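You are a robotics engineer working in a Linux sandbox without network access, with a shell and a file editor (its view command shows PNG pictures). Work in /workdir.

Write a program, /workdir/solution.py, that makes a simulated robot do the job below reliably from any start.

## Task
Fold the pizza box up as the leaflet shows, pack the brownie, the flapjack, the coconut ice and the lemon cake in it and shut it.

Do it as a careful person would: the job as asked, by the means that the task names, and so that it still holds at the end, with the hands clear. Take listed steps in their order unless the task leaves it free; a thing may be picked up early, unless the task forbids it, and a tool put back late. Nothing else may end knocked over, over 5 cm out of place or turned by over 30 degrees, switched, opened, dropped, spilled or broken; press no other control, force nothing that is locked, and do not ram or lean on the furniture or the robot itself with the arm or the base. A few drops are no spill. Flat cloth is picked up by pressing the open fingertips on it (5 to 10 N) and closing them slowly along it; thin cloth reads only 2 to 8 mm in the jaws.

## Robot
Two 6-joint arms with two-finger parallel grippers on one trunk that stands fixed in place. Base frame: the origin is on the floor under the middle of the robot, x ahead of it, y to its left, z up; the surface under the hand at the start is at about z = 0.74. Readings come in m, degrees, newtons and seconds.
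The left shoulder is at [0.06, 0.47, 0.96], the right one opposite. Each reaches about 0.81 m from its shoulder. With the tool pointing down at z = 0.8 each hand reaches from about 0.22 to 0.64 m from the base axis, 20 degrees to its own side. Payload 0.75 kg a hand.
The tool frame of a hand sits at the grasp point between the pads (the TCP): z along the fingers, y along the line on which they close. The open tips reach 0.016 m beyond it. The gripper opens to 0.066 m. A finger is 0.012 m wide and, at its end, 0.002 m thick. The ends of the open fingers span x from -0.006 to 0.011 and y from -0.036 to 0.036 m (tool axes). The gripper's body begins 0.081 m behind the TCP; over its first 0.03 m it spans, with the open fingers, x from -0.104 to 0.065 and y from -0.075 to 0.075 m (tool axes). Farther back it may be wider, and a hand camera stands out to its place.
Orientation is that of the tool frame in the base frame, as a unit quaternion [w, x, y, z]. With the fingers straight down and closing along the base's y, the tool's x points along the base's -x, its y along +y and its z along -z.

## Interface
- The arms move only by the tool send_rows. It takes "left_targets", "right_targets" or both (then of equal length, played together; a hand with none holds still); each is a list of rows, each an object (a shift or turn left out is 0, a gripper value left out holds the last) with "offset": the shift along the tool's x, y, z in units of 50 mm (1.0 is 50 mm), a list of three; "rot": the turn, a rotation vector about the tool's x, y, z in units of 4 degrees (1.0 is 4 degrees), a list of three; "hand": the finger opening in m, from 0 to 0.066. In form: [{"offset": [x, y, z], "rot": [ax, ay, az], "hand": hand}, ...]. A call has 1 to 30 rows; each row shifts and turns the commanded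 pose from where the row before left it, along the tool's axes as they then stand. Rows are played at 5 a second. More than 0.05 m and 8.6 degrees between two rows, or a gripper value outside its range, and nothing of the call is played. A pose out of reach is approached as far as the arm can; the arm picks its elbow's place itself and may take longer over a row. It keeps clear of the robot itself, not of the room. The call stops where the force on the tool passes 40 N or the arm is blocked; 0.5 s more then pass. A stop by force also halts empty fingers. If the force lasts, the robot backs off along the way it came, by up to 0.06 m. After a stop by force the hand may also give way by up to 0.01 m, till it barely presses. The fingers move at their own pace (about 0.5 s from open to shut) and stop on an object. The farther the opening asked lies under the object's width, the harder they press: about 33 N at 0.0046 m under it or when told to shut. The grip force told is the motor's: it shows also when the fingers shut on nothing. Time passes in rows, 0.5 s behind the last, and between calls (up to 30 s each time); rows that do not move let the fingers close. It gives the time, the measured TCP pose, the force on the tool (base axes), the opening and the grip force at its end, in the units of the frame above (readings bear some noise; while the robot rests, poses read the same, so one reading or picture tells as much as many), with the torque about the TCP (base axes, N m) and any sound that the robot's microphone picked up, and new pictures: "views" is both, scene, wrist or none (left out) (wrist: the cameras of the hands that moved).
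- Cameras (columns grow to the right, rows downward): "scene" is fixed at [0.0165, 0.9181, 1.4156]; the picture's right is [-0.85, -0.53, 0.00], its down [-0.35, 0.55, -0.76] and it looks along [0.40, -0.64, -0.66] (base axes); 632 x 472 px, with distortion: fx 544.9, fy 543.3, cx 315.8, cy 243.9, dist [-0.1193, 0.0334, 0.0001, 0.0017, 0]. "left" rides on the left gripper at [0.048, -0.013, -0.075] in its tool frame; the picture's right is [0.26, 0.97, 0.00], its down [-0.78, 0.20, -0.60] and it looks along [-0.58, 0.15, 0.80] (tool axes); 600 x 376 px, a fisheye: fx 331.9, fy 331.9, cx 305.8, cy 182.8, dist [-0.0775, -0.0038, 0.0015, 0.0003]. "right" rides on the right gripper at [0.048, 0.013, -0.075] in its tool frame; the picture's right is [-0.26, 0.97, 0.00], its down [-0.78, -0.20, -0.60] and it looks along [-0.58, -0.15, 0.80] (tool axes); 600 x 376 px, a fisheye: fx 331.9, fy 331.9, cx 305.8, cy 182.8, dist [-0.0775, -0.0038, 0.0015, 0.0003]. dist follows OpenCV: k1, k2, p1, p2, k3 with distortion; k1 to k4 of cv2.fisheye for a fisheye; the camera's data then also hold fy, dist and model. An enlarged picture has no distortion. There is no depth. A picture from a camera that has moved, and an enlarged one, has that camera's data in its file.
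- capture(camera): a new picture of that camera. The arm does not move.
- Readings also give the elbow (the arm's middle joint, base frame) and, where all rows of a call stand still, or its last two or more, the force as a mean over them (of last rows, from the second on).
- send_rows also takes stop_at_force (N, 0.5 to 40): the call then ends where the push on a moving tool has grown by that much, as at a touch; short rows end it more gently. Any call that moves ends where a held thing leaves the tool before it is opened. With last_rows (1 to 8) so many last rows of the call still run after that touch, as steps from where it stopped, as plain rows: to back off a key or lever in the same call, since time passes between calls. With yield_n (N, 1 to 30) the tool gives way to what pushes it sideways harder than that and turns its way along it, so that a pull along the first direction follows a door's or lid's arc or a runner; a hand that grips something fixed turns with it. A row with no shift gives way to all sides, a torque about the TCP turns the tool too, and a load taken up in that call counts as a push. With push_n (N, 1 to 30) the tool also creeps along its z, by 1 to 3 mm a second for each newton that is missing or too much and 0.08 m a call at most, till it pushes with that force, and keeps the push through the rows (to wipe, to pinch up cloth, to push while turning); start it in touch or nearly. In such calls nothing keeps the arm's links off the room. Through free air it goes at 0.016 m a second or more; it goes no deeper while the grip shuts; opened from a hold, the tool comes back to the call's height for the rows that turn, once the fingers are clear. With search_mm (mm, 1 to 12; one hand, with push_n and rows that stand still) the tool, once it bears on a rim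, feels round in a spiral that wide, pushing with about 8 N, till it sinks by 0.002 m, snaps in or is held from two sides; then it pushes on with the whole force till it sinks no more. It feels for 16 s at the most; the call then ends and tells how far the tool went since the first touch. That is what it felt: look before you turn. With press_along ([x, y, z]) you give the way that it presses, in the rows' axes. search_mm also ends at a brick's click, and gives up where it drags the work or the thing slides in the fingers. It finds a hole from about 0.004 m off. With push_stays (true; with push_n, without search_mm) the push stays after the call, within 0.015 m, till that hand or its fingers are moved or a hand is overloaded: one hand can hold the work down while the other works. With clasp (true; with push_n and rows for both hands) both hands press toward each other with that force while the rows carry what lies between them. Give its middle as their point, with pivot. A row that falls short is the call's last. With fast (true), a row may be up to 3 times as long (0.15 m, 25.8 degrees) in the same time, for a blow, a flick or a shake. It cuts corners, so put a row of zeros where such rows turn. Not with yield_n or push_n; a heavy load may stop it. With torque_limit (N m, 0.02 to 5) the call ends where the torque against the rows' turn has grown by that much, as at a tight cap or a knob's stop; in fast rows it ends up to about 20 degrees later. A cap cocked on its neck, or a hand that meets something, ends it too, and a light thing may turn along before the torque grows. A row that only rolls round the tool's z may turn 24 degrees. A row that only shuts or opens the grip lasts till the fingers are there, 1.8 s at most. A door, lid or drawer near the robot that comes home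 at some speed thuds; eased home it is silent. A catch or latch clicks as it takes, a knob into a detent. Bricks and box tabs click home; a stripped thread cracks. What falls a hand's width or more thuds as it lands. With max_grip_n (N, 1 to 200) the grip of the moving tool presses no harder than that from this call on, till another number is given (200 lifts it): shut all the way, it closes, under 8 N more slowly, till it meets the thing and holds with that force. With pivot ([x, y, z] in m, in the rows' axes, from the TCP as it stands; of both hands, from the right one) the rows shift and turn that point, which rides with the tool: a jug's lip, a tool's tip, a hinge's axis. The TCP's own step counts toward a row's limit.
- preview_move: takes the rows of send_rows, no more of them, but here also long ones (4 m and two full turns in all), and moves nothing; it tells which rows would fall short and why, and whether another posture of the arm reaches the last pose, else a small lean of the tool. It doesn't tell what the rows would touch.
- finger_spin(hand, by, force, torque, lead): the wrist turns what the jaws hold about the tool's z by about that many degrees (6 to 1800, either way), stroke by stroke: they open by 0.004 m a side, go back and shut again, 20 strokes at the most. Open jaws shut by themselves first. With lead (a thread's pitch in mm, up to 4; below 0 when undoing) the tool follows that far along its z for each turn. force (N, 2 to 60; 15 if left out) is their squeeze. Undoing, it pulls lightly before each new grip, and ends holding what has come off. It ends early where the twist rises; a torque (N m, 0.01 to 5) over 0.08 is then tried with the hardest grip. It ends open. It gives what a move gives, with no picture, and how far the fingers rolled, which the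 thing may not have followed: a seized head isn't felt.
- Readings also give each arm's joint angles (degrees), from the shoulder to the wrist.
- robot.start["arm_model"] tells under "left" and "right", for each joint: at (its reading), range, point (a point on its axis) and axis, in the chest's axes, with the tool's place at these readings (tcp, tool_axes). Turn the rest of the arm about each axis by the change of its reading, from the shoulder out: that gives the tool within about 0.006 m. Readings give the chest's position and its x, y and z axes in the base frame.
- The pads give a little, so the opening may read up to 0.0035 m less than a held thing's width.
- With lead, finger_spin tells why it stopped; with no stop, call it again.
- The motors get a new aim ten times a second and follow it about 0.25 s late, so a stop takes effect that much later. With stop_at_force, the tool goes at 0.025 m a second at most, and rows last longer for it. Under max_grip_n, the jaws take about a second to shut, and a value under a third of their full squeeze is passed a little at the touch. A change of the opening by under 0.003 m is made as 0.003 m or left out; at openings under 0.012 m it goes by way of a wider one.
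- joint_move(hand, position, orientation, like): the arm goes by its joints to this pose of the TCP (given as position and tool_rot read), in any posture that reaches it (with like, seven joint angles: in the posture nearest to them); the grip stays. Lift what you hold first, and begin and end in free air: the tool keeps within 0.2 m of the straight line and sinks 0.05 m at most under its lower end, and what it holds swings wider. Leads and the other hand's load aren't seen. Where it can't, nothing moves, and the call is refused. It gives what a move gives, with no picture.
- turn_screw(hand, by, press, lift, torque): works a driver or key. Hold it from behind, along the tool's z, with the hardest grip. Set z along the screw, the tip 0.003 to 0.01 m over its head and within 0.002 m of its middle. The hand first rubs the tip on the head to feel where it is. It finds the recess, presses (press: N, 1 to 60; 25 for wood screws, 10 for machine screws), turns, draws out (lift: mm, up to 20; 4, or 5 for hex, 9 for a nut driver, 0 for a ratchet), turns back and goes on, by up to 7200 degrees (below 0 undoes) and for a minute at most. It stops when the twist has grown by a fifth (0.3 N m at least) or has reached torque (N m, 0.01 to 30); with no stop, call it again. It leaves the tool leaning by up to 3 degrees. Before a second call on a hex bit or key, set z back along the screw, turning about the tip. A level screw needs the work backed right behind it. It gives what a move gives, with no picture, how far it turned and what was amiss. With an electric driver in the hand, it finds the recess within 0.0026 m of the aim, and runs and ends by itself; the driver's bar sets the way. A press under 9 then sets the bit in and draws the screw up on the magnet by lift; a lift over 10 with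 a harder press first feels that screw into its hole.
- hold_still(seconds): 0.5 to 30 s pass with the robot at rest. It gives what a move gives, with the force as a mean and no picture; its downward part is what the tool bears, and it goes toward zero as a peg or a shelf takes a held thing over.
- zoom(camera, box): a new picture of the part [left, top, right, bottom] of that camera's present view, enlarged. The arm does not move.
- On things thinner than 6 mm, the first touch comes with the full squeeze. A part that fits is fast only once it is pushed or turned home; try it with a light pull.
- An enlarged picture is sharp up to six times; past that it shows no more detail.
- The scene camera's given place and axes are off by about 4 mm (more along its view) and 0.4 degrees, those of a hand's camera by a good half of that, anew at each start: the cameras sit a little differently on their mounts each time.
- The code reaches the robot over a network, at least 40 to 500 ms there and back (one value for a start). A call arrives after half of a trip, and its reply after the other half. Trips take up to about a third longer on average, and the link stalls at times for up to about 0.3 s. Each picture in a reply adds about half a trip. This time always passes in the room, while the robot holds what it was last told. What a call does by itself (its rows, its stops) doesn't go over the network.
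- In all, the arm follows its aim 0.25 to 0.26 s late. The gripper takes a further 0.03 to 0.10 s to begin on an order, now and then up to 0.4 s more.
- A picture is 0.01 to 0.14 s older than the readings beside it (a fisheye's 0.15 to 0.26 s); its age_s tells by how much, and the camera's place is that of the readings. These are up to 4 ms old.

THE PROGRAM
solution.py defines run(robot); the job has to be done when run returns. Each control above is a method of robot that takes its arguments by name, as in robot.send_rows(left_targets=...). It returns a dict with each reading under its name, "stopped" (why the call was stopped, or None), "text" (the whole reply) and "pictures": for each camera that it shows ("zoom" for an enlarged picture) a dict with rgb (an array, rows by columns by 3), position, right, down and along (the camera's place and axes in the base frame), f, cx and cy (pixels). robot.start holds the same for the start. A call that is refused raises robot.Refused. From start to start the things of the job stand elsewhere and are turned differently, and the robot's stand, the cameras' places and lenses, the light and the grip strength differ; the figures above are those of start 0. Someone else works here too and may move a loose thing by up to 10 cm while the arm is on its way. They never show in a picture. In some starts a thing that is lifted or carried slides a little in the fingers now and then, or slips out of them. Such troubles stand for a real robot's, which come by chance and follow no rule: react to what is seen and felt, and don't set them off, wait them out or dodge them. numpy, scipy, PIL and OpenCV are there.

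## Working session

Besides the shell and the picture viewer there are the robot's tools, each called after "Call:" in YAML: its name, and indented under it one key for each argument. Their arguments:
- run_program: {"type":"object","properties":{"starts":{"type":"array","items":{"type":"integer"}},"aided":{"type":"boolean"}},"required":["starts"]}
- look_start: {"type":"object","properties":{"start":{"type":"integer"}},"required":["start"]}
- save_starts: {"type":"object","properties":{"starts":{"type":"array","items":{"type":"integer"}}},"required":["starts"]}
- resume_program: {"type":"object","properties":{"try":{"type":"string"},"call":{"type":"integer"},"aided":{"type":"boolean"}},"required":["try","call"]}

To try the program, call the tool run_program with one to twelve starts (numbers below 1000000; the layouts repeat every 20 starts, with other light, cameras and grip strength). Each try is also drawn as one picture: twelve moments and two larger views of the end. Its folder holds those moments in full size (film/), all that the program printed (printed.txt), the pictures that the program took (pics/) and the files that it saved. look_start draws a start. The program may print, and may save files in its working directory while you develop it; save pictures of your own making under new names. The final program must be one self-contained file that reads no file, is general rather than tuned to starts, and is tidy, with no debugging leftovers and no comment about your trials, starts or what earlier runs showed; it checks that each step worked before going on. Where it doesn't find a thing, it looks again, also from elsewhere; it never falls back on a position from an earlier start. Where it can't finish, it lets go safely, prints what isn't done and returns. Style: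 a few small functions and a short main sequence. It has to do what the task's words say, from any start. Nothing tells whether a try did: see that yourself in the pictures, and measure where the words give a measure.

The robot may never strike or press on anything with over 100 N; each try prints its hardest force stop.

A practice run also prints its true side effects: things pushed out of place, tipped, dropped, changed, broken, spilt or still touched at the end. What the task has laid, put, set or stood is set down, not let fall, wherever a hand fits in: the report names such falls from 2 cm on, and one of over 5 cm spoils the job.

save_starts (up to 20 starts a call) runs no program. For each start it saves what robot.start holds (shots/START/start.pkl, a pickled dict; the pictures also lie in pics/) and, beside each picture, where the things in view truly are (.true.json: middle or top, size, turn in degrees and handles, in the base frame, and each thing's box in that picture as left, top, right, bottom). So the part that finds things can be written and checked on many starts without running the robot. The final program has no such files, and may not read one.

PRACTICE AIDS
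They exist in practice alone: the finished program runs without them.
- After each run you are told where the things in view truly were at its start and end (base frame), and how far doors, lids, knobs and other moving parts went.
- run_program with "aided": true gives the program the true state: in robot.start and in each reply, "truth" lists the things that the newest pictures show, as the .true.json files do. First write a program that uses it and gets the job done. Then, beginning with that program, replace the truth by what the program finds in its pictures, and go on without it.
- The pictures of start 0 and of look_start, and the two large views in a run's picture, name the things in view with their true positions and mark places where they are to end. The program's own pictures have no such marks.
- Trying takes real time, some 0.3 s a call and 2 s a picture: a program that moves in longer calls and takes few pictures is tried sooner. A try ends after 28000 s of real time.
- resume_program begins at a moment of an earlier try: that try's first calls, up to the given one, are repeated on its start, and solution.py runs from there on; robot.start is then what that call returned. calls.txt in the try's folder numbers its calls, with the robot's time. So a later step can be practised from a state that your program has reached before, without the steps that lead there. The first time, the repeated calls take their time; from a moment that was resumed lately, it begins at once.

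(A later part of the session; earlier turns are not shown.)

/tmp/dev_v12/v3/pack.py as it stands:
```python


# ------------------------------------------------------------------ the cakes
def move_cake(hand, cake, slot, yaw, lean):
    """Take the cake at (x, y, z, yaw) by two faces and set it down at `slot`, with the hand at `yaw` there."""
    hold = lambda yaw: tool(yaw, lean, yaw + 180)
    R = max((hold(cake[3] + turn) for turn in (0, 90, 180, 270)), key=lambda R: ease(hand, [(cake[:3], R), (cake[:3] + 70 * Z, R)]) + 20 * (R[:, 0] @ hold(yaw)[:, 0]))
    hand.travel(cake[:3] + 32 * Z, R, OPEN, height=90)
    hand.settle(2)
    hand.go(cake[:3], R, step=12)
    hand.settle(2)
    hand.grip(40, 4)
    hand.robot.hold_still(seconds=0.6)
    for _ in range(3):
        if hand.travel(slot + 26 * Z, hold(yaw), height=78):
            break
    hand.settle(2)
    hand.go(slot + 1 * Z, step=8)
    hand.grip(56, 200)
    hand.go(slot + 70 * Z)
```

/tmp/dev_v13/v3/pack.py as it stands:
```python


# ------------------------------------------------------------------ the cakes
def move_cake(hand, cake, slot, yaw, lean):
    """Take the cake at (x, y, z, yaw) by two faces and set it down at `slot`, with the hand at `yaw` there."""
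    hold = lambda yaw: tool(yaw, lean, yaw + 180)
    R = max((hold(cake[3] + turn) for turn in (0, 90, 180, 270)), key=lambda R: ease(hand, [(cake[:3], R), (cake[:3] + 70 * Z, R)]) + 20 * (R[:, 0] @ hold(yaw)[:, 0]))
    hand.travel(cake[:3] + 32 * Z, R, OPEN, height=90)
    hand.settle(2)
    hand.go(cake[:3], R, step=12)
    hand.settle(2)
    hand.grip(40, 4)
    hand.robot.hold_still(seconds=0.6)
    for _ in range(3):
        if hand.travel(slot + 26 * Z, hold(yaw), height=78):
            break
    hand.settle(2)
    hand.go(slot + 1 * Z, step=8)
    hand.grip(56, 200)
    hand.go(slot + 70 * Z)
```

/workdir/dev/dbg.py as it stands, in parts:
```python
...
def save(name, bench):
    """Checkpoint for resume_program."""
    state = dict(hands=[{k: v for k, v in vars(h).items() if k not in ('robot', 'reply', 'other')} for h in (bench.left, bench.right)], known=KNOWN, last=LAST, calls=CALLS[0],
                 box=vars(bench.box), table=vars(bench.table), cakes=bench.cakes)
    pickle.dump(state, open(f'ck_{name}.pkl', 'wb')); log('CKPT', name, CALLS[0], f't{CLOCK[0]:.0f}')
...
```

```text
Giving up: the coconut ice is not to be seen. Not done: pack, shut lid

start 312: the program ran to its end; ended at 1711 s after 1045 calls; force stops 0; side effects: none; picture: runs/085_start312/film.png
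truly, at the start (base frame, m): pizza box middle [0.294, 0.282, 0.741], turned 30.0 degrees; brownie middle [0.269, -0.095, 0.759], turned 129.0 degrees; pizza box inside top [0.293, 0.284, 0.743], turned 30.0 degrees; flapjack middle [0.324, -0.161, 0.759], turned 131.0 degrees; coconut ice middle [0.346, -0.031, 0.759], turned 133.0 degrees; lemon cake middle [0.401, -0.097, 0.759], turned 130.0 degrees; square cake slab middle [0.335, -0.096, 0.744], turned 130.0 degrees; pizza box inner wall middle [0.382, 0.131, 0.741], turned to -0.0 degrees (shut 90.0, open 0.0); pizza box left front ear middle [0.256, 0.124, 0.741], turned to -0.0 degrees (shut 90.0, open 0.0); pizza box wall top middle [0.367, 0.156, 0.741], turned to -0.0 degrees (shut 90.0, open 0.0); pizza box front wall middle [0.353, 0.181, 0.741], turned to -0.0 degrees (shut 90.0, open 0.0); pizza box right front ear middle [0.45, 0.237, 0.741], turned to -0.0 degrees (shut 90.0, open 0.0); pizza box right side middle [0.391, 0.338, 0.741], turned to -0.0 degrees (shut 90.0, open 0.0); pizza box left side middle [0.197, 0.226, 0.741], turned to 0.0 degrees (shut 90.0, open 0.0); pizza box back wall middle [0.235, 0.383, 0.741], turned to -0.0 degrees (shut 90.0, open 0.0); pizza box right back ear middle [0.332, 0.439, 0.741], turned to 0.0 degrees (shut 90.0, open 0.0)
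truly, at the end (base frame, m): pizza box middle [0.279, 0.114, 0.741], turned 5.0 degrees; pizza box inside top [0.279, 0.116, 0.743], turned 5.0 degrees; feeding bottle middle [0.44, -0.58, 0.793], turned -90.0 degrees; pizza box back wall middle [0.27, 0.207, 0.767], turned to 87.7 degrees (shut 90.0, open 0.0); feeding bottle middle [0.44, -0.67, 0.793], turned -110.0 degrees; pizza box lid middle [0.278, 0.121, 0.789], turned to 94.5 degrees (shut 90.0, open 0.0); square cake slab middle [0.335, -0.096, 0.744], turned 130.0 degrees; pizza box right lid wing middle [0.36, 0.126, 0.769], turned to 89.7 degrees (shut 90.0, open 0.0); pizza box right side middle [0.365, 0.122, 0.767], turned to 89.6 degrees (shut 90.0, open 0.0); pizza box left lid wing middle [0.198, 0.111, 0.769], turned to 92.3 degrees (shut 90.0, open 0.0); pizza box left side middle [0.193, 0.106, 0.767], turned to 89.6 degrees (shut 90.0, open 0.0); feeding bottle middle [0.44, -0.76, 0.793], turned -70.0 degrees; leaflet middle [0.674, 0.336, 0.873], turned -83.0 degrees; pizza box wall top middle [0.287, 0.026, 0.793], turned to 75.2 degrees (shut 90.0, open 0.0)
truly, parts that move: pizza box inner wall turns from 90 (shut) to 0 (open) degrees: -0 at the start, -0.3 to 148.8 on the way, 104 at the end; pizza box left front ear turns from 90 (shut) to 0 (open) degrees: -0 at the start, -3.9 to 141.8 on the way, 89.6 at the end; pizza box wall top turns from 90 (shut) to 0 (open) degrees: -0 at the start, -0.2 to 80.1 on the way, 75.2 at the end; pizza box front wall turns from 90 (shut) to 0 (open) degrees: -0 at the start, -0.4 to 94.3 on the way, 89.7 at the end; pizza box right front ear turns from 90 (shut) to 0 (open) degrees: -0 at the start, -6.5 to 141.3 on the way, 89.6 at the end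; pizza box right side turns from 90 (shut) to 0 (open) degrees: -0 at the start, -0 to 137.7 on the way, 89.6 at the end; pizza box left side turns from 90 (shut) to 0 (open) degrees: 0 at the start, 0 to 136.5 on the way, 89.6 at the end; pizza box back wall turns from 90 (shut) to 0 (open) degrees: -0 at the start, -0.6 to 90.7 on the way, 87.7 at the end

start 315: the program ran to its end; ended at 1909 s after 1137 calls; force stops 1, the hardest at 42 N; side effects: none; picture: runs/085_start315/film.png
truly, at the start (base frame, m): pizza box middle [0.295, 0.323, 0.741], turned -2.0 degrees; brownie middle [0.407, -0.15, 0.759], turned -137.0 degrees; pizza box inside top [0.295, 0.325, 0.743], turned -2.0 degrees; flapjack middle [0.469, -0.091, 0.759], turned -136.0 degrees; coconut ice middle [0.338, -0.077, 0.759], turned -133.0 degrees; lemon cake middle [0.401, -0.018, 0.759], turned -137.0 degrees; pizza box front wall middle [0.292, 0.206, 0.741], turned to -0.0 degrees (shut 90.0, open 0.0); pizza box right front ear middle [0.404, 0.203, 0.741], turned to -0.0 degrees (shut 90.0, open 0.0); pizza box wall top middle [0.291, 0.177, 0.741], turned to -0.0 degrees (shut 90.0, open 0.0); pizza box inner wall middle [0.29, 0.149, 0.741], turned to 0.0 degrees (shut 90.0, open 0.0); pizza box right side middle [0.407, 0.32, 0.741], turned to 0.0 degrees (shut 90.0, open 0.0); pizza box left front ear middle [0.18, 0.209, 0.741], turned to -0.0 degrees (shut 90.0, open 0.0); square cake slab middle [0.404, -0.084, 0.744], turned -137.0 degrees; pizza box left side middle [0.183, 0.326, 0.741], turned to 0.0 degrees (shut 90.0, open 0.0); pizza box back wall middle [0.298, 0.44, 0.741], turned to -0.0 degrees (shut 90.0, open 0.0); pizza box right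 back ear middle [0.41, 0.437, 0.741], turned to 0.0 degrees (shut 90.0, open 0.0)
truly, at the end (base frame, m): pizza box middle [0.3, 0.116, 0.741], turned -24.0 degrees; feeding bottle middle [0.44, -0.58, 0.793], turned -90.0 degrees; pizza box back wall middle [0.338, 0.2, 0.767], turned to 87.7 degrees (shut 90.0, open 0.0); feeding bottle middle [0.44, -0.67, 0.793], turned -110.0 degrees; pizza box left side middle [0.221, 0.151, 0.767], turned to 89.6 degrees (shut 90.0, open 0.0); pizza box lid middle [0.303, 0.122, 0.789], turned to 94.5 degrees (shut 90.0, open 0.0); leaflet middle [0.628, 0.344, 0.873], turned -98.0 degrees; square cake slab middle [0.404, -0.084, 0.744], turned -137.0 degrees; pizza box right lid wing middle [0.375, 0.087, 0.769], turned to 96.5 degrees (shut 90.0, open 0.0); feeding bottle middle [0.44, -0.76, 0.793], turned -70.0 degrees; pizza box right side middle [0.38, 0.08, 0.767], turned to 89.6 degrees (shut 90.0, open 0.0); pizza box wall top middle [0.265, 0.035, 0.794], turned to 73.7 degrees (shut 90.0, open 0.0)
truly, parts that move: pizza box front wall turns from 90 (shut) to 0 (open) degrees: -0 at the start, -1.2 to 94 on the way, 89.8 at the end; pizza box right front ear turns from 90 (shut) to 0 (open) degrees: -0 at the start, -7.3 to 139.5 on the way, 89.6 at the end; pizza box wall top turns from 90 (shut) to 0 (open) degrees: -0 at the start, -0.2 to 80.4 on the way, 73.7 at the end; pizza box inner wall turns from 90 (shut) to 0 (open) degrees: 0 at the start, -0.6 to 154.5 on the way, 106.4 at the end; pizza box right side turns from 90 (shut) to 0 (open) degrees: 0 at the start, 0 to 138.1 on the way, 89.6 at the end; pizza box left front ear turns from 90 (shut) to 0 (open) degrees: -0 at the start, -6.2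 to 141.4 on the way, 89.6 at the end; pizza box left side turns from 90 (shut) to 0 (open) degrees: 0 at the start, 0 to 137 on the way, 89.6 at the end; pizza box back wall turns from 90 (shut) to 0 (open) degrees: -0 at the start, -0.6 to 90.7 on the way, 87.7 at the end
```

```bash
cd /workdir; ls runs/085_start319/pics | tail -20; tail -20 runs/085_start319/calls.txt; cat runs/085_start319/printed.txt | tail; cat dev/pack.py
```

```text
954_right.json
954_right.png
959_left.json
959_left.png
963_left.json
963_left.png
970_right.json
970_right.png
982_right.json
982_right.png
985_right.json
985_right.png
988_right.json
988_right.png
991_right.json
991_right.png
994_right.json
994_right.png
997_right.json
997_right.png
927 1447.6 s capture
928 1451.2 s send_rows
929 1452.1 s send_rows
930 1452.2 s capture
931 1454.8 s send_rows
932 1455.6 s send_rows
933 1455.7 s capture
934 1460.0 s send_rows
935 1460.9 s send_rows
936 1461.0 s capture
937 1463.8 s send_rows
938 1464.6 s send_rows
939 1464.7 s capture
940 1467.0 s send_rows
941 1467.9 s send_rows
942 1468.0 s capture
943 1471.5 s send_rows
944 1472.3 s send_rows
945 1472.4 s capture
946 1474.9 s send_rows
Giving up: the coconut ice is not to be seen. Not done: pack, shut lid
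# ------------------------------------------------------------------ the cakes
SLOTS = ((33, 31), (-33, 31), (33, -29), (-33, -29))
INSIDE = (0, 60)
SHUT_ON_CAKE = 36
QUARTERS = vec(90, 0, 180, -90)
LOOKOUTS = ((330, -170, 0), (400, -300, 60), (420, -100, -70), (260, -260, 0), (300, -40, -50), (300, -360, 50))


def survey(bench):
    """Calibrate the arms on the flat blank, find the cakes and map the table."""
    bench.right.park()
    bench.box, views = calibrate([bench.left, bench.right])
    for view in views:
        view.develop()
    for i, (x, y, yaw) in enumerate(LOOKOUTS):
        with suppress(Stopped):
            bench.right.travel(vec(x, y, 220), tool(yaw), OPEN)
        views.append(bench.right.look())
        if i >= 2:
            bench.cakes, match = find_cakes([view for view in views if view.hand is bench.right])
            if match > 0.55 - 0.06 * i:
                bench.table = Table(views, bench.box, bench.cakes.values())
                bench.left.table_end = bench.right.table_end = np.interp(bench.box.place[1], YS, bench.table.far)
                return
    raise Trouble('the cakes are not to be seen clearly')


def cake_grips(hand, cake, lean):
    """The four ways to stand at a cake at (x, y, z, yaw) with the fingers on two of its faces."""
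    return {(hand, lean, i): [(hand, [(vec(*cake[:2], z), tool(yaw, lean, yaw + 180), OPEN, FREE) for z in (80, cake[2])])]
            for i, yaw in enumerate(cake[3] + QUARTERS)}


def transfers(bench, cake, slot):
    """The ways to set a cake down in a slot, for the hands and leans that can also pick it up."""
    reach = {(hand, lean): bench.room(cake_grips(hand, cake, lean)) for hand in (bench.right, bench.left) for lean in (24, 12, 30)}
    return {key: way for (hand, lean), room in reach.items() if room >= min(3, max(reach.values()))
            for key, way in cake_grips(hand, np.r_[bench.box.at(*slot, 3 + THICK / 2), bench.box.place[2]], lean).items()}


def make_room(bench, slots):
    """While the box is empty, slide it to where every cake can be set down in the preferred way."""
    preferred = lambda name: next(iter(transfers(bench, bench.cakes[name], slots[name]).values()))
    try:
        bench.prepare(lambda: {0: [part for name in slots for part in preferred(name)]}, *INSIDE)
    except Stopped:
        bench.withdraw()


def spread(points, middle, yaw):
    """Half the side of the square round `middle`, turned by `yaw`, that goes through each point."""
    return abs((points - middle) @ rot(Z, yaw))[..., :2].max(-1)


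def in_box(box, cake):
    return spread(cake[:3], box.at(0, 0), box.place[2]) < 62


def finger_room(bench, name, yaw):
    """How far the open fingers at a cake are from the box's walls and from the other cakes."""
    tips = bench.cakes[name][:3] + np.outer((-35, 35), vec(-sin(yaw), cos(yaw), 0))
    return np.min([abs(spread(tips, bench.box.at(0, 0), bench.box.place[2]) - 88) - 15,
                   *(spread(tips, cake[:3], cake[3]) - CAKE / 2 for other, cake in bench.cakes.items() if other != name)])


def footing(bench, cake):
    """The height of what a cake lies on: the slab, the table, the box's floor or the cakes that are packed."""
    if not in_box(bench.box, cake):
        return SLAB * (bench.table.off_slab(cake) < 0)
    nearest = min((spread(cake[:3], bench.box.at(*slot), bench.box.place[2]) for slot in bench.filled), default=np.inf)
    return 3 + np.interp(nearest, (34, 44), (THICK, 0))


def spot(bench, hand, name, middle, reach=150):
    """Look for a cake round `middle` and note its place; tells whether it is seen."""
    view = hand.look()
    cake, _ = find_cake([view], name, middle, reach, middle[2] - THICK / 2)
    cake, match = find_cake([view], name, cake, 20, footing(bench, cake))
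    if match > 0.25:
        bench.cakes[name] = cake
    return match > 0.25


def seek(bench, name, middle):
    """Search the slab, the box and the table round `middle` for a cake that is not where it was."""
    bench.left.park()
    for x, y, yaw in ((*(middle[:2] - (30, 60)), 60), (bench.box.place[0] - 30, -60, 90), *LOOKOUTS):
        with suppress(Stopped):
            bench.right.travel(vec(x, y, 170), tool(yaw), OPEN)
            if spot(bench, bench.right, name, middle):
                return
    raise Trouble(f'the {name} is not to be seen')


def holds_cake(hand):
    """Empty fingers shut as far as they were told, with no force."""
    return hand.gap < 52 and (hand.gap > SHUT_ON_CAKE + 2 or hand.squeeze > 1.5)


def take(bench, hand, lean, name):
    """Line the hand up over a cake, checking by eye, and grip it gently; returns the pose in which it was gripped."""
    cake = bench.cakes[name]
    rooms = bench.rooms(cake_grips(hand, cake, lean), bench.box.place[None])[:, 0]
    yaw = cake[3] + QUARTERS[np.minimum(rooms, [finger_room(bench, name, yaw) for yaw in cake[3] + QUARTERS]).argmax()]
    hand.travel(cake[:3] + 28 * Z, tool(yaw, lean, yaw + 180), OPEN)
    for _ in range(4):
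        hand.settle(2)
        aimed = cake
        if not spot(bench, hand, name, aimed):
            seek(bench, name, aimed)
            break
        cake = bench.cakes[name]
        shift, turn = norm(cake[:2] - aimed[:2]), (cake[3] - yaw + 45) % 90 - 45
        if shift > 25:
            break
        p, R, yaw = cake[:3], tool(yaw + turn, lean, yaw + turn + 180), yaw + turn
        hand.go(p + 28 * Z, R)
        if shift < 6 and abs(turn) < 8:
            hand.go(p, R, step=12)
            hand.grip(SHUT_ON_CAKE, 3)
            hand.play([(hand.aim, None, FREE)] * 2)
            if holds_cake(hand):
                return p, R
            break
    raise Stopped(f'the {name} is not in the fingers')


def release(hand, p, R):
    """Set the cake down at p and lift the fingers clear."""
    hand.go(p + Z, R, step=8)
    hand.grip(56, 200)
    hand.go(p + 30 * Z, R)


def pack_cake(bench, name, slot):
    """Carry a cake to its slot, again if it slips out or ends elsewhere; if the way is blocked, it is put back."""
    box = bench.box
    options = lambda: transfers(bench, bench.cakes[name], slot)

    def done():
        bench.inspect(*INSIDE)
        cake = bench.cakes[name]
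        return in_box(box, cake) and spread(cake[:3], box.at(*slot), box.place[2]) < 20 + 10 * bench.stops

    def step():
        hand, lean, i = bench.prepare(options, *INSIDE)
        p, R = options()[hand, lean, i][0][1][1][:2]
        hand.other.park()
        source = take(bench, hand, lean, name)
        try:
            hand.travel(p + 64 * Z, R, height=78)
            hand.settle(2)
        except Stopped:
            hand.travel(source[0] + 20 * Z, source[1], height=78)
            release(hand, *source)
            raise
        if not holds_cake(hand):
            seek(bench, name, (p + source[0]) / 2)
            return
        release(hand, p, R)
        hand.go(p + 85 * Z + 38 * R[:, 0], R, OPEN)
        if not spot(bench, hand, name, p, 40):
            seek(bench, name, p)

    bench.persist(f'the {name} is not in the box', done, step, 6)
    bench.filled.append(slot)
```

```bash
cd /workdir; cat dev/cake.py; cat mk.sh; cat tmp/lib.py; cat tmp/c2.py
```

```text
# ------------------------------------------------------------------ seeing the cakes
CAKE, THICK, SLAB = 48, 22, 8
# name: least and greatest hue, least chroma, least red, and how far down from its top the cake has that colour
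COLOURS = {'brownie': (10, 48, 0.17, 45, THICK), 'flapjack': (52, 78, 0.47, 80, THICK),
           'coconut ice': (-55, 10, 0.1, 80, THICK / 2), 'lemon cake': (69, 115, 0.12, 90, THICK)}


def cake_evidence(view, name):
    """1 where the picture has the cake's colour, -1 where it has another, 0 where it is dark or burnt out."""
    red, green, blue = np.moveaxis(np.log(view.rgb + 8), 2, 0)
    hue, chroma = atan(green - blue, red - green), np.hypot(green - blue, red - green)
    low, high, least_chroma, least_red, _ = COLOURS[name]
    darkest, burnt = view.picture['rgb'].min(2), view.picture['rgb'][..., 1] > 251
    coloured = (low < hue) & (hue < high) & (chroma > least_chroma * (1 - 0.6 * burnt)) & (view.rgb[..., 0] > least_red)
    return np.where(coloured & (darkest < 248), 1.0, -1.0 * (view.rgb[..., 1] > 90) * (darkest < 215))


def find_cake(views, name, middle, reach, base=SLAB):
    """The best square of the cake's colour within reach of `middle`: (x, y, height of its middle, yaw), and its match."""
    cell = 1 + (reach > 100)
    steps = np.arange(-reach - 40, reach + 40.1, cell)
    grid = np.stack(np.meshgrid(middle[0] + steps, middle[1] + steps, [base + THICK], indexing='ij'), -1)[:, :, 0]
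    some, both, count = 0, 0, 0.2
    for view in views:
        evidence, weight = cake_evidence(view, name), (view.eye[2] / norm(grid - view.eye)) ** 4
        top, foot = (view.sample(evidence, view.project(grid - depth * Z)) for depth in (0, COLOURS[name][-1]))
        some, both = some + weight * (top + foot) / 2, both + weight * np.clip(top, 0, 1) * np.clip(foot, 0, 1)
        count = count + weight * (abs(top) + abs(foot) > 0)
    patch, best = np.mgrid[-40:41:cell, -40:41:cell, :1][..., 0].T.swapaxes(0, 1), (-np.inf,)
    mean_over = lambda mask, image: cv2.filter2D(image / count, -1, mask / mask.sum(), borderType=cv2.BORDER_CONSTANT)
    too_far = norm(grid[..., :2] - middle[:2]) > reach
    for yaw in np.arange(0, 90, 1.5 * cell):
        out = abs(patch @ rot(Z, yaw)).max(2) - CAKE / 2
        inside, around = np.clip(0.5 - out / cell, 0, 1), np.clip(0.5 - (out - 5) / cell, 0, 1)
        match = mean_over(inside, some) - mean_over(around - inside, both) - too_far
        best = max(best, (match.max(), *grid.reshape(-1, 3)[match.argmax(), :2], base + THICK / 2, yaw))
    return vec(*best[1:]), best[0]


def find_cakes(views):
    """The four cakes, sought round the one that shows best, and how well they match on average."""
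    surest = max((find_cake(views, name, (430, -150), 260) for name in list(COLOURS)[:3]), key=lambda found: found[1])[0]
    found = {name: find_cake(views, name, surest, 150) for name in COLOURS}
    return {name: cake for name, (cake, _) in found.items()}, np.mean([match for _, match in found.values()])


#!/bin/bash
# mk.sh [extra dev files]: the program, plus e.g. "dbg e1"
cd /workdir; out=""; for f in arm see cake cal room ops lid pack main "$@"; do out="$out dev/$f.py"; done; cat $out > solution.py; python3 -m py_compile solution.py; date
import sys,glob,pickle,os,json
for f in ('arm','see','cake','cal','room','ops','lid','pack','main'): exec(open(f'/workdir/dev/{f}.py').read())
sys.path.insert(0,'/workdir/tmp'); from viz import sheet
np.set_printoptions(suppress=True, linewidth=200, precision=1)
def made(cls, d):
    o = cls.__new__(cls); vars(o).update(d); return o
def table_end(f):
    try: s=pickle.load(open(os.path.dirname(f)+'/ck_survey.pkl','rb'))
    except Exception: return 1000
    return np.interp(s['box']['place'][1],YS,s['table']['far'])
def loadview(f,hands=None):
    d=pickle.load(open(f,'rb')); h=made(Hand,{'gains':np.ones(3),'table_end':table_end(f),**d,'side':1 if d['name']=='left' else -1})
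    if hands: h=hands[h.side<0]; h.q=d['q']
    v=View(d['picture'],h); b=d['truth'].get('pizza box')
    t=Box([b['centre'][0]*1000,b['centre'][1]*1000,b['yaw']],{**dict.fromkeys(NAMES,0.0),**d['known']}) if b else None
    return v,t,d
def loadbench(f):
    s=pickle.load(open(f,'rb')); L,R=(made(Hand,{'gains':np.ones(3),'table_end':table_end(f),**d}) for d in s['hands'])
    L.other,R.other=R,L
    return made(Bench,dict(left=L,right=R,box=made(Box,{'outcomes':[],'finished':{},**s['box']}),table=made(Table,s['table']),cakes=s['cakes']))
def ints(v): return ','.join(f'{round(x)}' for x in v)
SH={'near side': 'NS', 'far side': 'FS', 'near front ear': 'nf', 'far front ear': 'ff', 'near back ear': 'nb', 'far back ear': 'fb', 'front': 'F', 'top': 'T', 'inner': 'I','back': 'B', 'lid': 'lid', 'near wing': 'nw', 'far wing': 'fw', 'flap': 'fl', 'floor': ''}

def survey_of(run,n):
    d=f'/workdir/runs/{run}_start{n}'; b=loadbench(d+'/ck_survey.pkl'); calls=pickle.load(open(d+'/ck_survey.pkl','rb'))['calls']
    V=[loadview(f,(b.left,b.right))[0] for f in sorted(glob.glob(d+'/view*')) if int(f[-8:-4])<=calls]
    if run=='059':
        for v in V[:16]: v.develop(); v.balance()
        for v in V: v.develop()
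    return b,V
def cloud(gap):
    B=lambda x0,x1,y0,y1,z0,z1: np.stack(np.meshgrid(*[np.linspace(a,b,int(abs(b-a)/8)+2) for a,b in ((x0,x1),(y0,y1),(z0,z1))]),-1).reshape(-1,3)
    P=[B(-22,18,-75,75,-114,-88),B(40,64,-28,28,-110,-86),B(-115,-30,-24,24,-154,-105),B(-35,35,-35,35,-260,-114)]
    for z in np.arange(0,88,8): 
        w=min(28,6+.344*z); P+=[B(-w,w,s*gap/2,s*(gap/2+2+min(26,.445*z)),-z,-z) for s in (1,-1)]
    return np.concatenate(P)
def apart(a,b):
    from scipy.spatial import cKDTree
    return cKDTree(a[0]+cloud(a[2] or 0)@a[1].T).query(b[0]+cloud(b[2] or 0)@b[1].T)[0].min()
from lib import *
import re
full={'brow':'brownie','flap':'flapjack','coco':'coconut ice','lemo':'lemon cake'}
def both(f,name,mid):
    v,t,d=loadview(f); out=[]
    tr=d['truth'][name]; z=1000*tr['centre'][2]-740
    ground=8 if 16<z<22 else 3
    for base in (ground,ground+22):
        c,m=find_cake([v],name,mid,30,base); out.append((m,c))
    return z,v.eye[2],out,1000*np.array(tr['centre'][:2])
res=[]
for d in sorted(glob.glob('/workdir/runs/076_start*'))[::2]:
    for m in re.finditer(r'cake (\w{4}) seen (\d+) (\S+)',open(d+'/log.txt').read()):
        mid=np.array(eval(m[3]),float)
        z,eye,o,tr=both(f'{d}/view{int(m[2]):04d}.pkl',full[m[1]],mid)
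        res.append((o[0][0]-o[1][0],o[0][0],m[1],round(z),round(eye),d[-3:],m[2]))
res.sort()
for r in res[:10]: print('%.2f %.2f'%r[:2],*r[2:])
print(len(res),np.median([r[0] for r in res]),min(r[1] for r in res))
for n in (1007,1010,1032):
    z,eye,o,tr=both(f'/workdir/runs/076_start215/view{n}.pkl','coconut ice',vec(300,88,14)); print(n,z,round(eye),[(round(m,2),c.round()) for m,c in o],tr)
```

```bash
cd /workdir; cat tmp/viz.py; ls runs/085_start319/pics/*.png | sort -t/ -k4 -n | tail -16; python3 - <<'E'
import glob,os
from PIL import Image, ImageDraw
fs=sorted(glob.glob('/workdir/runs/085_start319/pics/*.png'),key=lambda f:int(os.path.basename(f).split('_')[0]))[-12:]
W=Image.new('RGB',(1800,376*4))
for i,f in enumerate(fs):
    im=Image.open(f).convert('RGB'); ImageDraw.Draw(im).text((5,5),os.path.basename(f),fill=(255,0,0)); W.paste(im,(600*(i%3),376*(i//3)))
W.save('/workdir/tmp/a.png')
E
```

```text
import numpy as np,cv2,json,glob
HALF=[(0,-198),(30,-198),(32,-201),(64,-201),(66,-198),(82,-198),(84.5,-149.3),(84.5,-142.6),(88.5,-142.6),(88.5,-97),(86.5,-91.6),(86.5,-88.3),(90,-88.3),(90,-147.5),(126,-147.5),(136.5,-127),(136.5,-88.3),(138,-88.3),(138,88.3),(136.5,88.3),(136.5,127),(126,147.5),(90,147.5),(90,88.3),(87,88.3),(87,143),(83,143),(83,150),(91,151.5),(99,156),(108,166),(117,179),(126,196),(126,293),(83,309),(83,316),(78,316),(66.5,358.5),(0,358.5)]
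OUT=np.array(HALF+[(-u,v) for u,v in HALF[::-1]])/1000
def project(p,P):
    d=np.asarray(P)-p['position'];x=d@np.array(p['right']);y=d@np.array(p['down']);z=d@np.array(p['along'])
    k=p.get('dist');m=p.get('model')
    if m=='fisheye':
        r=np.hypot(x,y)+1e-12;t=np.arctan2(r,z);t2=t*t;s=t*(1+t2*(k[0]+t2*(k[1]+t2*(k[2]+t2*k[3]))))/r;a,b=x*s,y*s
    else:
        a,b=x/z,y/z
        if m=='radial':
            r2=a*a+b*b;s=1+r2*(k[0]+r2*(k[1]+r2*k[4]))
            a,b=a*s+2*k[2]*a*b+k[3]*(r2+2*a*a),b*s+k[2]*(r2+2*b*b)+2*k[3]*a*b
    return np.stack([a*p['f']+p['cx'],b*p.get('fy',p['f'])+p['cy']],-1)
def load(fn):
    p=json.load(open(fn.replace('.png','.json')));p={k:(np.array(v) if isinstance(v,list) else v) for k,v in p.items()};p['rgb']=cv2.imread(fn)[:,:,::-1].copy();return p
def dense(poly,step=0.003):
    out=[]
    for a,b in zip(poly[:-1],poly[1:]):
        n=max(1,int(np.linalg.norm(b-a)/step));out+=[a+(b-a)*i/n for i in range(n)]
    return np.array(out)
def world(uv,c,yaw,z=0.743):
    a=np.radians(yaw);return np.stack([c[0]+np.cos(a)*uv[:,0]-np.sin(a)*uv[:,1],c[1]+np.sin(a)*uv[:,0]+np.cos(a)*uv[:,1],np.full(len(uv),z)],-1)
def overlay(p,P,col=(0,0,255),im=None):
    im=p['rgb'][:,:,::-1].copy() if im is None else im
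    for x,y in project(p,P):
        if 0<=x<im.shape[1] and 0<=y<im.shape[0]: im[int(y+.5)%im.shape[0],int(x+.5)%im.shape[1]]=col
    return im
def sheet(ims,cols=3,fn='/workdir/tmp/a.png',size=None):
    h=max(i.shape[0] for i in ims);w=max(i.shape[1] for i in ims)
    if size: w,h=size;ims=[cv2.resize(i,None,fx=min(w/i.shape[1],h/i.shape[0]),fy=min(w/i.shape[1],h/i.shape[0]),interpolation=cv2.INTER_AREA) for i in ims]
    rows=(len(ims)+cols-1)//cols;S=np.zeros((rows*h,cols*w,3),'u1')
    for k,i in enumerate(ims): i=i[:h,:w];S[k//cols*h:k//cols*h+i.shape[0],k%cols*w:k%cols*w+i.shape[1]]=i
    cv2.imwrite(fn,S)
runs/085_start319/pics/931_left.png
runs/085_start319/pics/934_left.png
runs/085_start319/pics/940_right.png
runs/085_start319/pics/954_right.png
runs/085_start319/pics/959_left.png
runs/085_start319/pics/963_left.png
runs/085_start319/pics/970_right.png
runs/085_start319/pics/982_right.png
runs/085_start319/pics/985_right.png
runs/085_start319/pics/988_right.png
runs/085_start319/pics/991_right.png
runs/085_start319/pics/994_right.png
runs/085_start319/pics/997_right.png
runs/085_start319/pics/1000_right.png
runs/085_start319/pics/1003_right.png
runs/085_start319/pics/1006_right.png
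```

View /workdir/tmp/a.png

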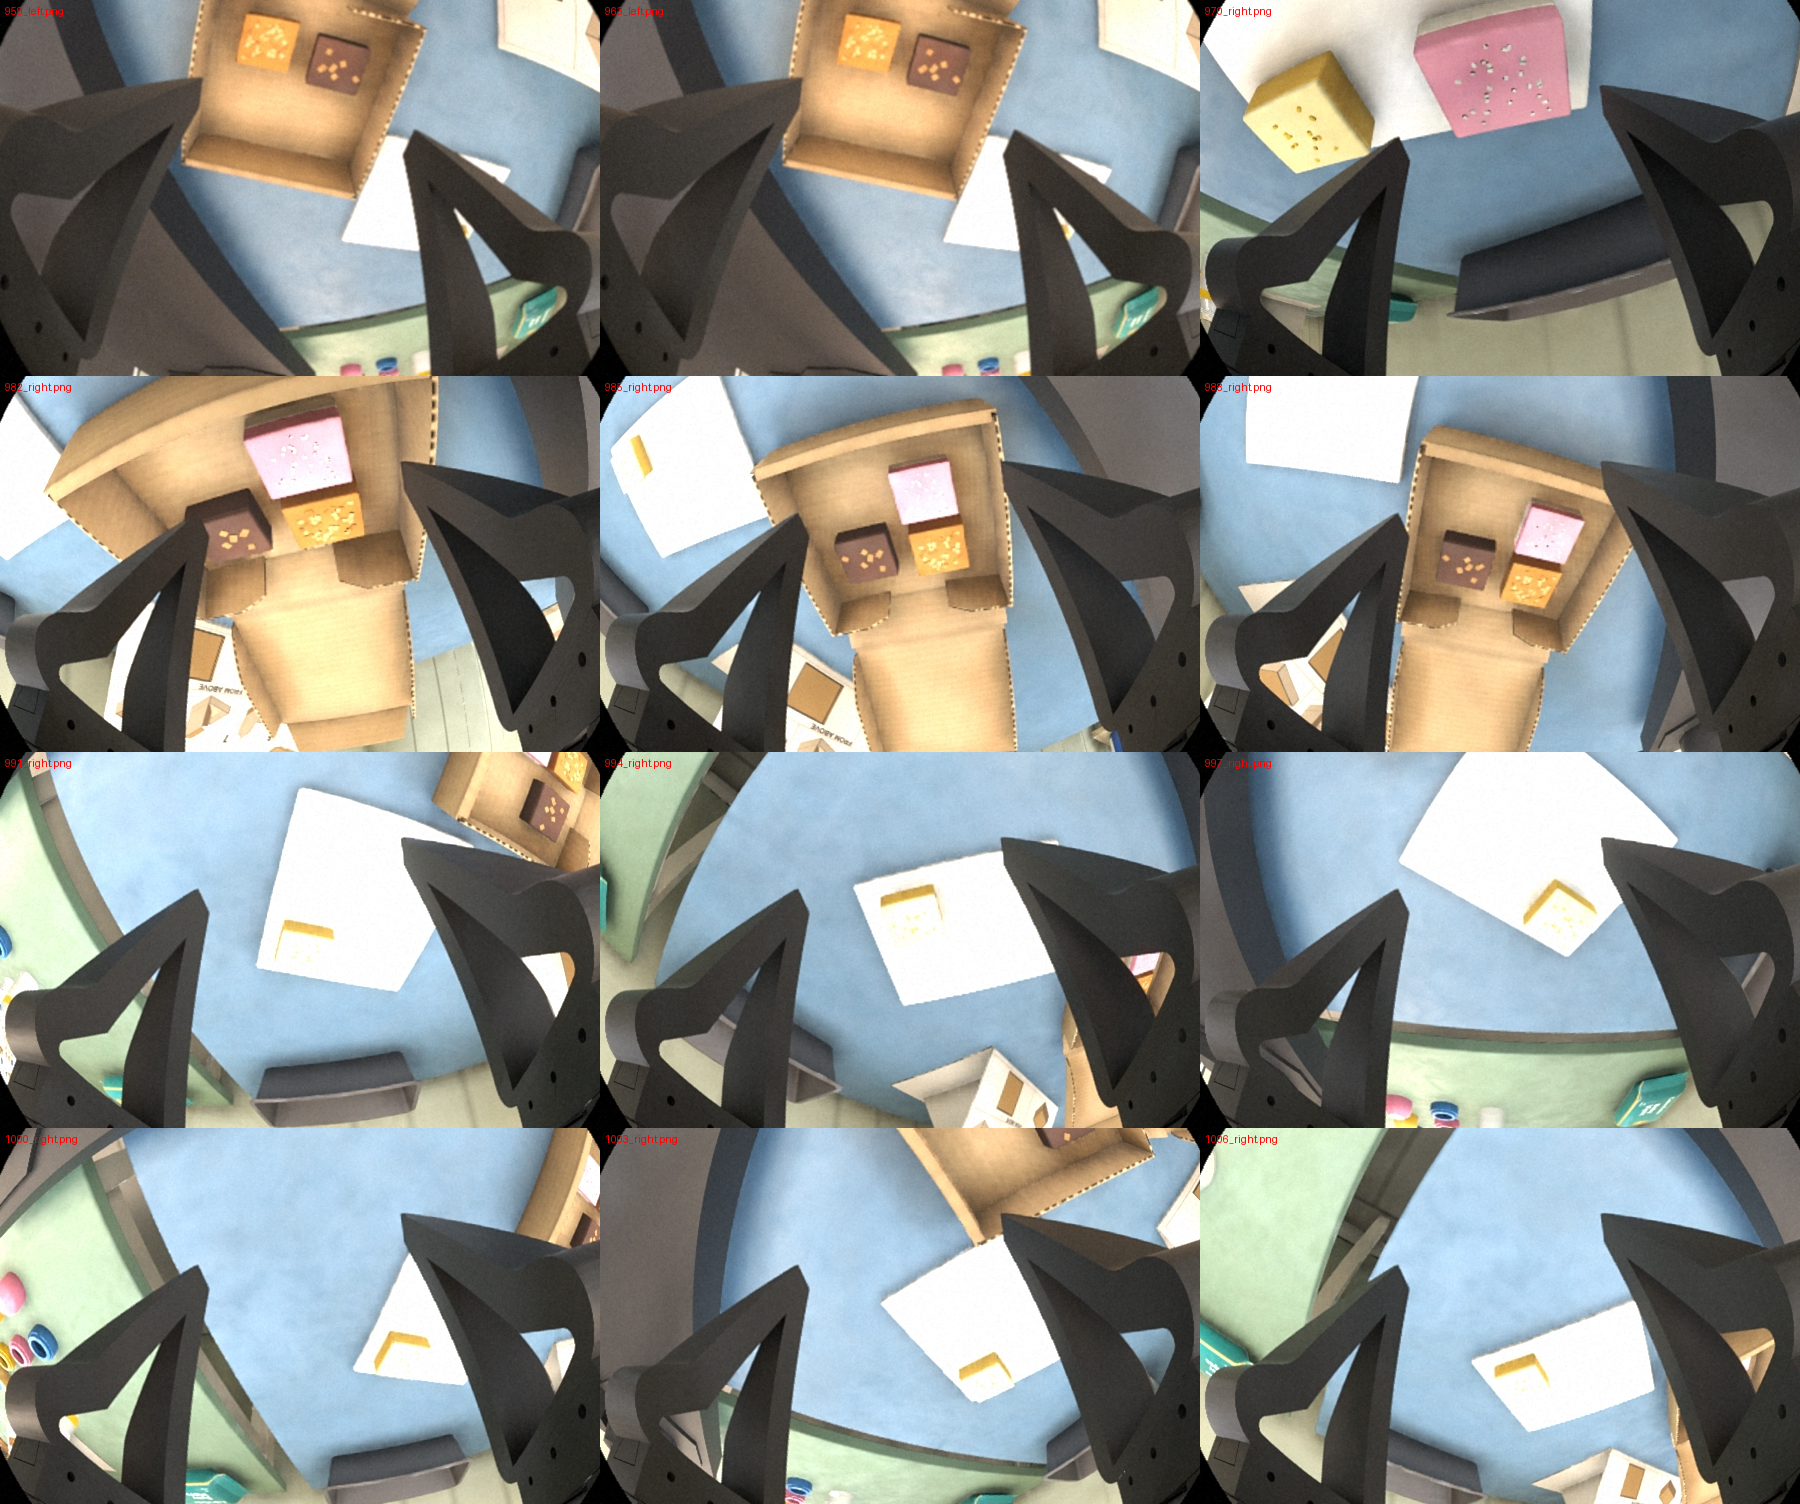

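```bash
cd /workdir; cat dev/see.py | sed -n 1,140p; python3 - <<'E'
import numpy as np
from PIL import Image
for n,(x,y) in ((970,(300,60)),(982,(290,70)),(985,(320,115)),(988,(350,155))):
    a=np.array(Image.open(f'/workdir/runs/085_start319/pics/{n}_right.png').convert('RGB')).astype(float)
    p=a[y-12:y+12,x-15:x+15].reshape(-1,3); print(n,np.median(p,0),p.std(0))
E
```

```text
# ------------------------------------------------------------------ the box as hinged panels
def mirrored(half):
    return half + [(-u, v) for u, v in half[::-1]]


def make_panels():
    """name: (parent, middle of its crease, direction from the crease outward, outline), all as laid flat."""
    panels = {
        'floor': (None, (0, 0), 0, mirrored([(86.5, -91.6), (86.5, 91.6)])),
        'front': ('floor', (0, -91.6), -90, mirrored([(88.5, -142.6), (88.5, -91.6)])),
        'top': ('front', (0, -142.6), -90, mirrored([(84.5, -149.3), (84.5, -142.6)])),
        'inner': ('top', (0, -149.3), -90, mirrored([(31, -198), (32, -201), (64, -201), (65, -198), (82, -198),
                                                     (84.5, -149.3)])),
        'back': ('floor', (0, 91.6), 90, mirrored([(87, 91.6), (87, 143)])),
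        'lid': ('back', (0, 143), 90, mirrored([(81.6, 143), (81.6, 316)])),
        'flap': ('lid', (0, 316), 90, mirrored([(78, 316), (66.5, 358.5)]))}
    wing = [(81.6, 150), (91, 151.5), (99, 156), (108, 166), (117, 179), (126, 196), (126, 293), (81.6, 309.5)]
    ear = [(90, 88.3), (136.5, 88.3), (136.5, 127), (126, 147.5), (90, 147.5)]
    for name, s in (('near', -1), ('far', 1)):
        outline = [(86.5 * s, -88.3), (138 * s, -88.3), (138 * s, 88.3), (86.5 * s, 88.3)]
        panels[f'{name} side'] = ('floor', (86.5 * s, 0), 90 - 90 * s, outline)
        panels[f'{name} wing'] = ('lid', (81.6 * s, 245), 90 - 90 * s, [(u * s, v) for u, v in wing])
        for end, e in (('front', -1), ('back', 1)):
            panels[f'{name} {end} ear'] = (f'{name} side', (113 * s, 88.3 * e), 90 * e, [(u * s, v * e) for u, v in ear])
    return panels


def edge_points(outline):
    """Points along an outline in the card's middle plane, with their outward normals."""
    corners = np.c_[outline, np.full(len(outline), 1.5)]
    sense = np.sign(cv2.contourArea(np.float32(outline), True))
    found = [(a + (b - a) * s / norm(b - a), sense * np.cross(b - a, Z) / norm(b - a))
             for a, b in zip(corners, np.roll(corners, -1, 0)) for s in np.arange(3, norm(b - a) - 2, 4)]
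    return np.array(found).transpose(1, 0, 2)


PANELS = make_panels()
NAMES = list(PANELS)
EDGES = [edge_points(outline) for *_, outline in PANELS.values()]
EDGE_OWNER = np.concatenate([np.full(edge.shape[1], i) for i, edge in enumerate(EDGES)])
EDGE_POINT, EDGE_NORMAL = np.concatenate(EDGES, 1)


class Box:
    """Where the box lies (x, y, yaw) and how far each of its creases is folded.

    `doubts` tells how unsure some of the folds are, `outcomes` what else the last step may have led to,
    and `finished` holds the folds that are to change no more."""

    def __init__(self, place, folds=None):
        self.place, self.folds = np.array(place, float), dict(folds or dict.fromkeys(NAMES, 0.0))
        self.doubts, self.outcomes, self.finished = {}, [], {}

    def bent(self, folds):
        return Box(self.place, {**self.folds, **folds})

    def guesses(self):
        return [self.bent(folds) for folds in ({}, *self.outcomes)]

    def expect(self, name, fold, doubt):
        self.folds[name], self.doubts[name] = fold, doubt

    def finish(self, folds):
        self.finished.update(folds)
        self.folds.update(folds)

    def axes(self):
        return rot(Z, self.place[2])

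    def at(self, u, v, z=0):
        return vec(*self.place[:2], 0) + self.axes() @ vec(u, v, z)

    def frames(self):
        """For each panel, the turn and shift that take it from the flat blank into the world."""
        frames = {None: (self.axes(), self.at(0, 0))}
        for name, (parent, crease, outward, _) in PANELS.items():
            (R, t), pivot = frames[parent], vec(*crease, 1.5)
            fold = rot(vec(sin(outward), -cos(outward), 0), self.folds[name])
            frames[name] = R @ fold, t + R @ (pivot - fold @ pivot)
        return [np.array([frames[name][k] for name in NAMES]) for k in (0, 1)]

    def point(self, name, u, v, z=1.5):
        """Where the point (u, v, z) of the flat blank now is, on the named panel."""
        R, t = (part[NAMES.index(name)] for part in self.frames())
        return R @ vec(u, v, z) + t

    def top(self):
        return max(guess.edges(Z)[0][:, 2].max() for guess in self.guesses())

    def edges(self, eye, which=slice(None)):
        """Edge points as they show from `eye`, their outward normals and the directions they run in."""
        R, t = (part[EDGE_OWNER[which]] for part in self.frames())
        p, out = np.einsum('nij,nj->ni', R, EDGE_POINT[which]) + t, np.einsum('nij,nj->ni', R, EDGE_NORMAL[which])
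        face = R[:, :, 2] * np.sign(np.sum(R[:, :, 2] * (eye - p), 1))[:, None]
        return p + 1.5 * face * (np.sum(out * (eye - p), 1) < 0)[:, None], out, np.cross(face, out)

    def covers(self, eye, points):
        """Whether the rays from `eye` through the points meet the box."""
        hit = np.zeros(len(points), bool)
        for (*_, outline), R, t in zip(PANELS.values(), *self.frames()):
            o, d = (eye - t) @ R, (points - eye) @ R
            s = (1.5 - o[2]) / (d[:, 2] + 1e-9)
            corners = cv2.convexHull(np.float32(outline))[:, 0]
            a, b = np.roll(corners, -1, 0) - corners, (o + s[:, None] * d)[:, None, :2] - corners
            hit |= (s > 0) & np.all(a[:, 0] * b[..., 1] > a[:, 1] * b[..., 0], 1)
        return hit

    def outline(self, eye):
        """The edge points on the box's silhouette from `eye`, and unit steps from them away from the box."""
        p, out, along = self.edges(eye)
        away = np.cross(along, p - eye)
        away *= (np.sign(np.sum(away * out, 1)) / norm(away))[:, None]
        inside, outside, farther = self.covers(eye, np.concatenate([p + s * away for s in (-3.5, 1.2, 7)])).reshape(3, -1)
        which = np.flatnonzero(inside & ~outside & ~farther)
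        which = which[np.unique(np.round(90 * (p[which] - eye) / norm(p[which] - eye)[:, None]), True, axis=0)[1]]
        return which, p[which], away[which]


# ------------------------------------------------------------------ seeing the box
TABLE_COLOUR = vec(122, 149, 168)


class View:
    """A hand camera's picture. `kind` is 2 on card and -2 on the table, 1 or -1 where it may be one of them, else 0."""

    def __init__(self, picture, hand):
        self.picture, self.hand, self.q = picture, hand, hand.q.copy()
        self.develop()

    def develop(self):
        """Apply the hand's calibration as it now stands."""
        self.eye, self.axes = self.hand.camera(self.q, self.hand.offsets, self.hand.mount_error)
        raw, smooth = self.picture['rgb'], lambda image: cv2.GaussianBlur(np.float32(image), (0, 0), 0.7)
        burnt = raw > 251
        self.rgb = smooth(raw * np.where(burnt.sum(2, keepdims=True) > 1, 1, self.hand.gains))
        self.contrast = self.rgb[..., 0] + 20 * smooth(burnt[..., 0]) - self.rgb[..., 2]
        self.warmth = self.contrast / (self.rgb.sum(2) + 60)
        self.kind = np.float32(np.digitize(self.warmth, (-0.04, 0.025, 0.08, 0.115)) - 2)
        self.kind[(self.kind == -1) & (abs(self.rgb[..., 1] - 130) > 60)] = 0

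970 [209. 140. 154.] [12.58770152 17.15502791 13.00275345]
982 [255. 224. 238.] [ 5.91774231 13.03807274 11.53442237]
985 [255. 241. 252.] [1.90689488 7.39538092 4.85344455]
988 [255.  229.5 241. ] [ 4.03392993 10.71092381 10.21314172]
```

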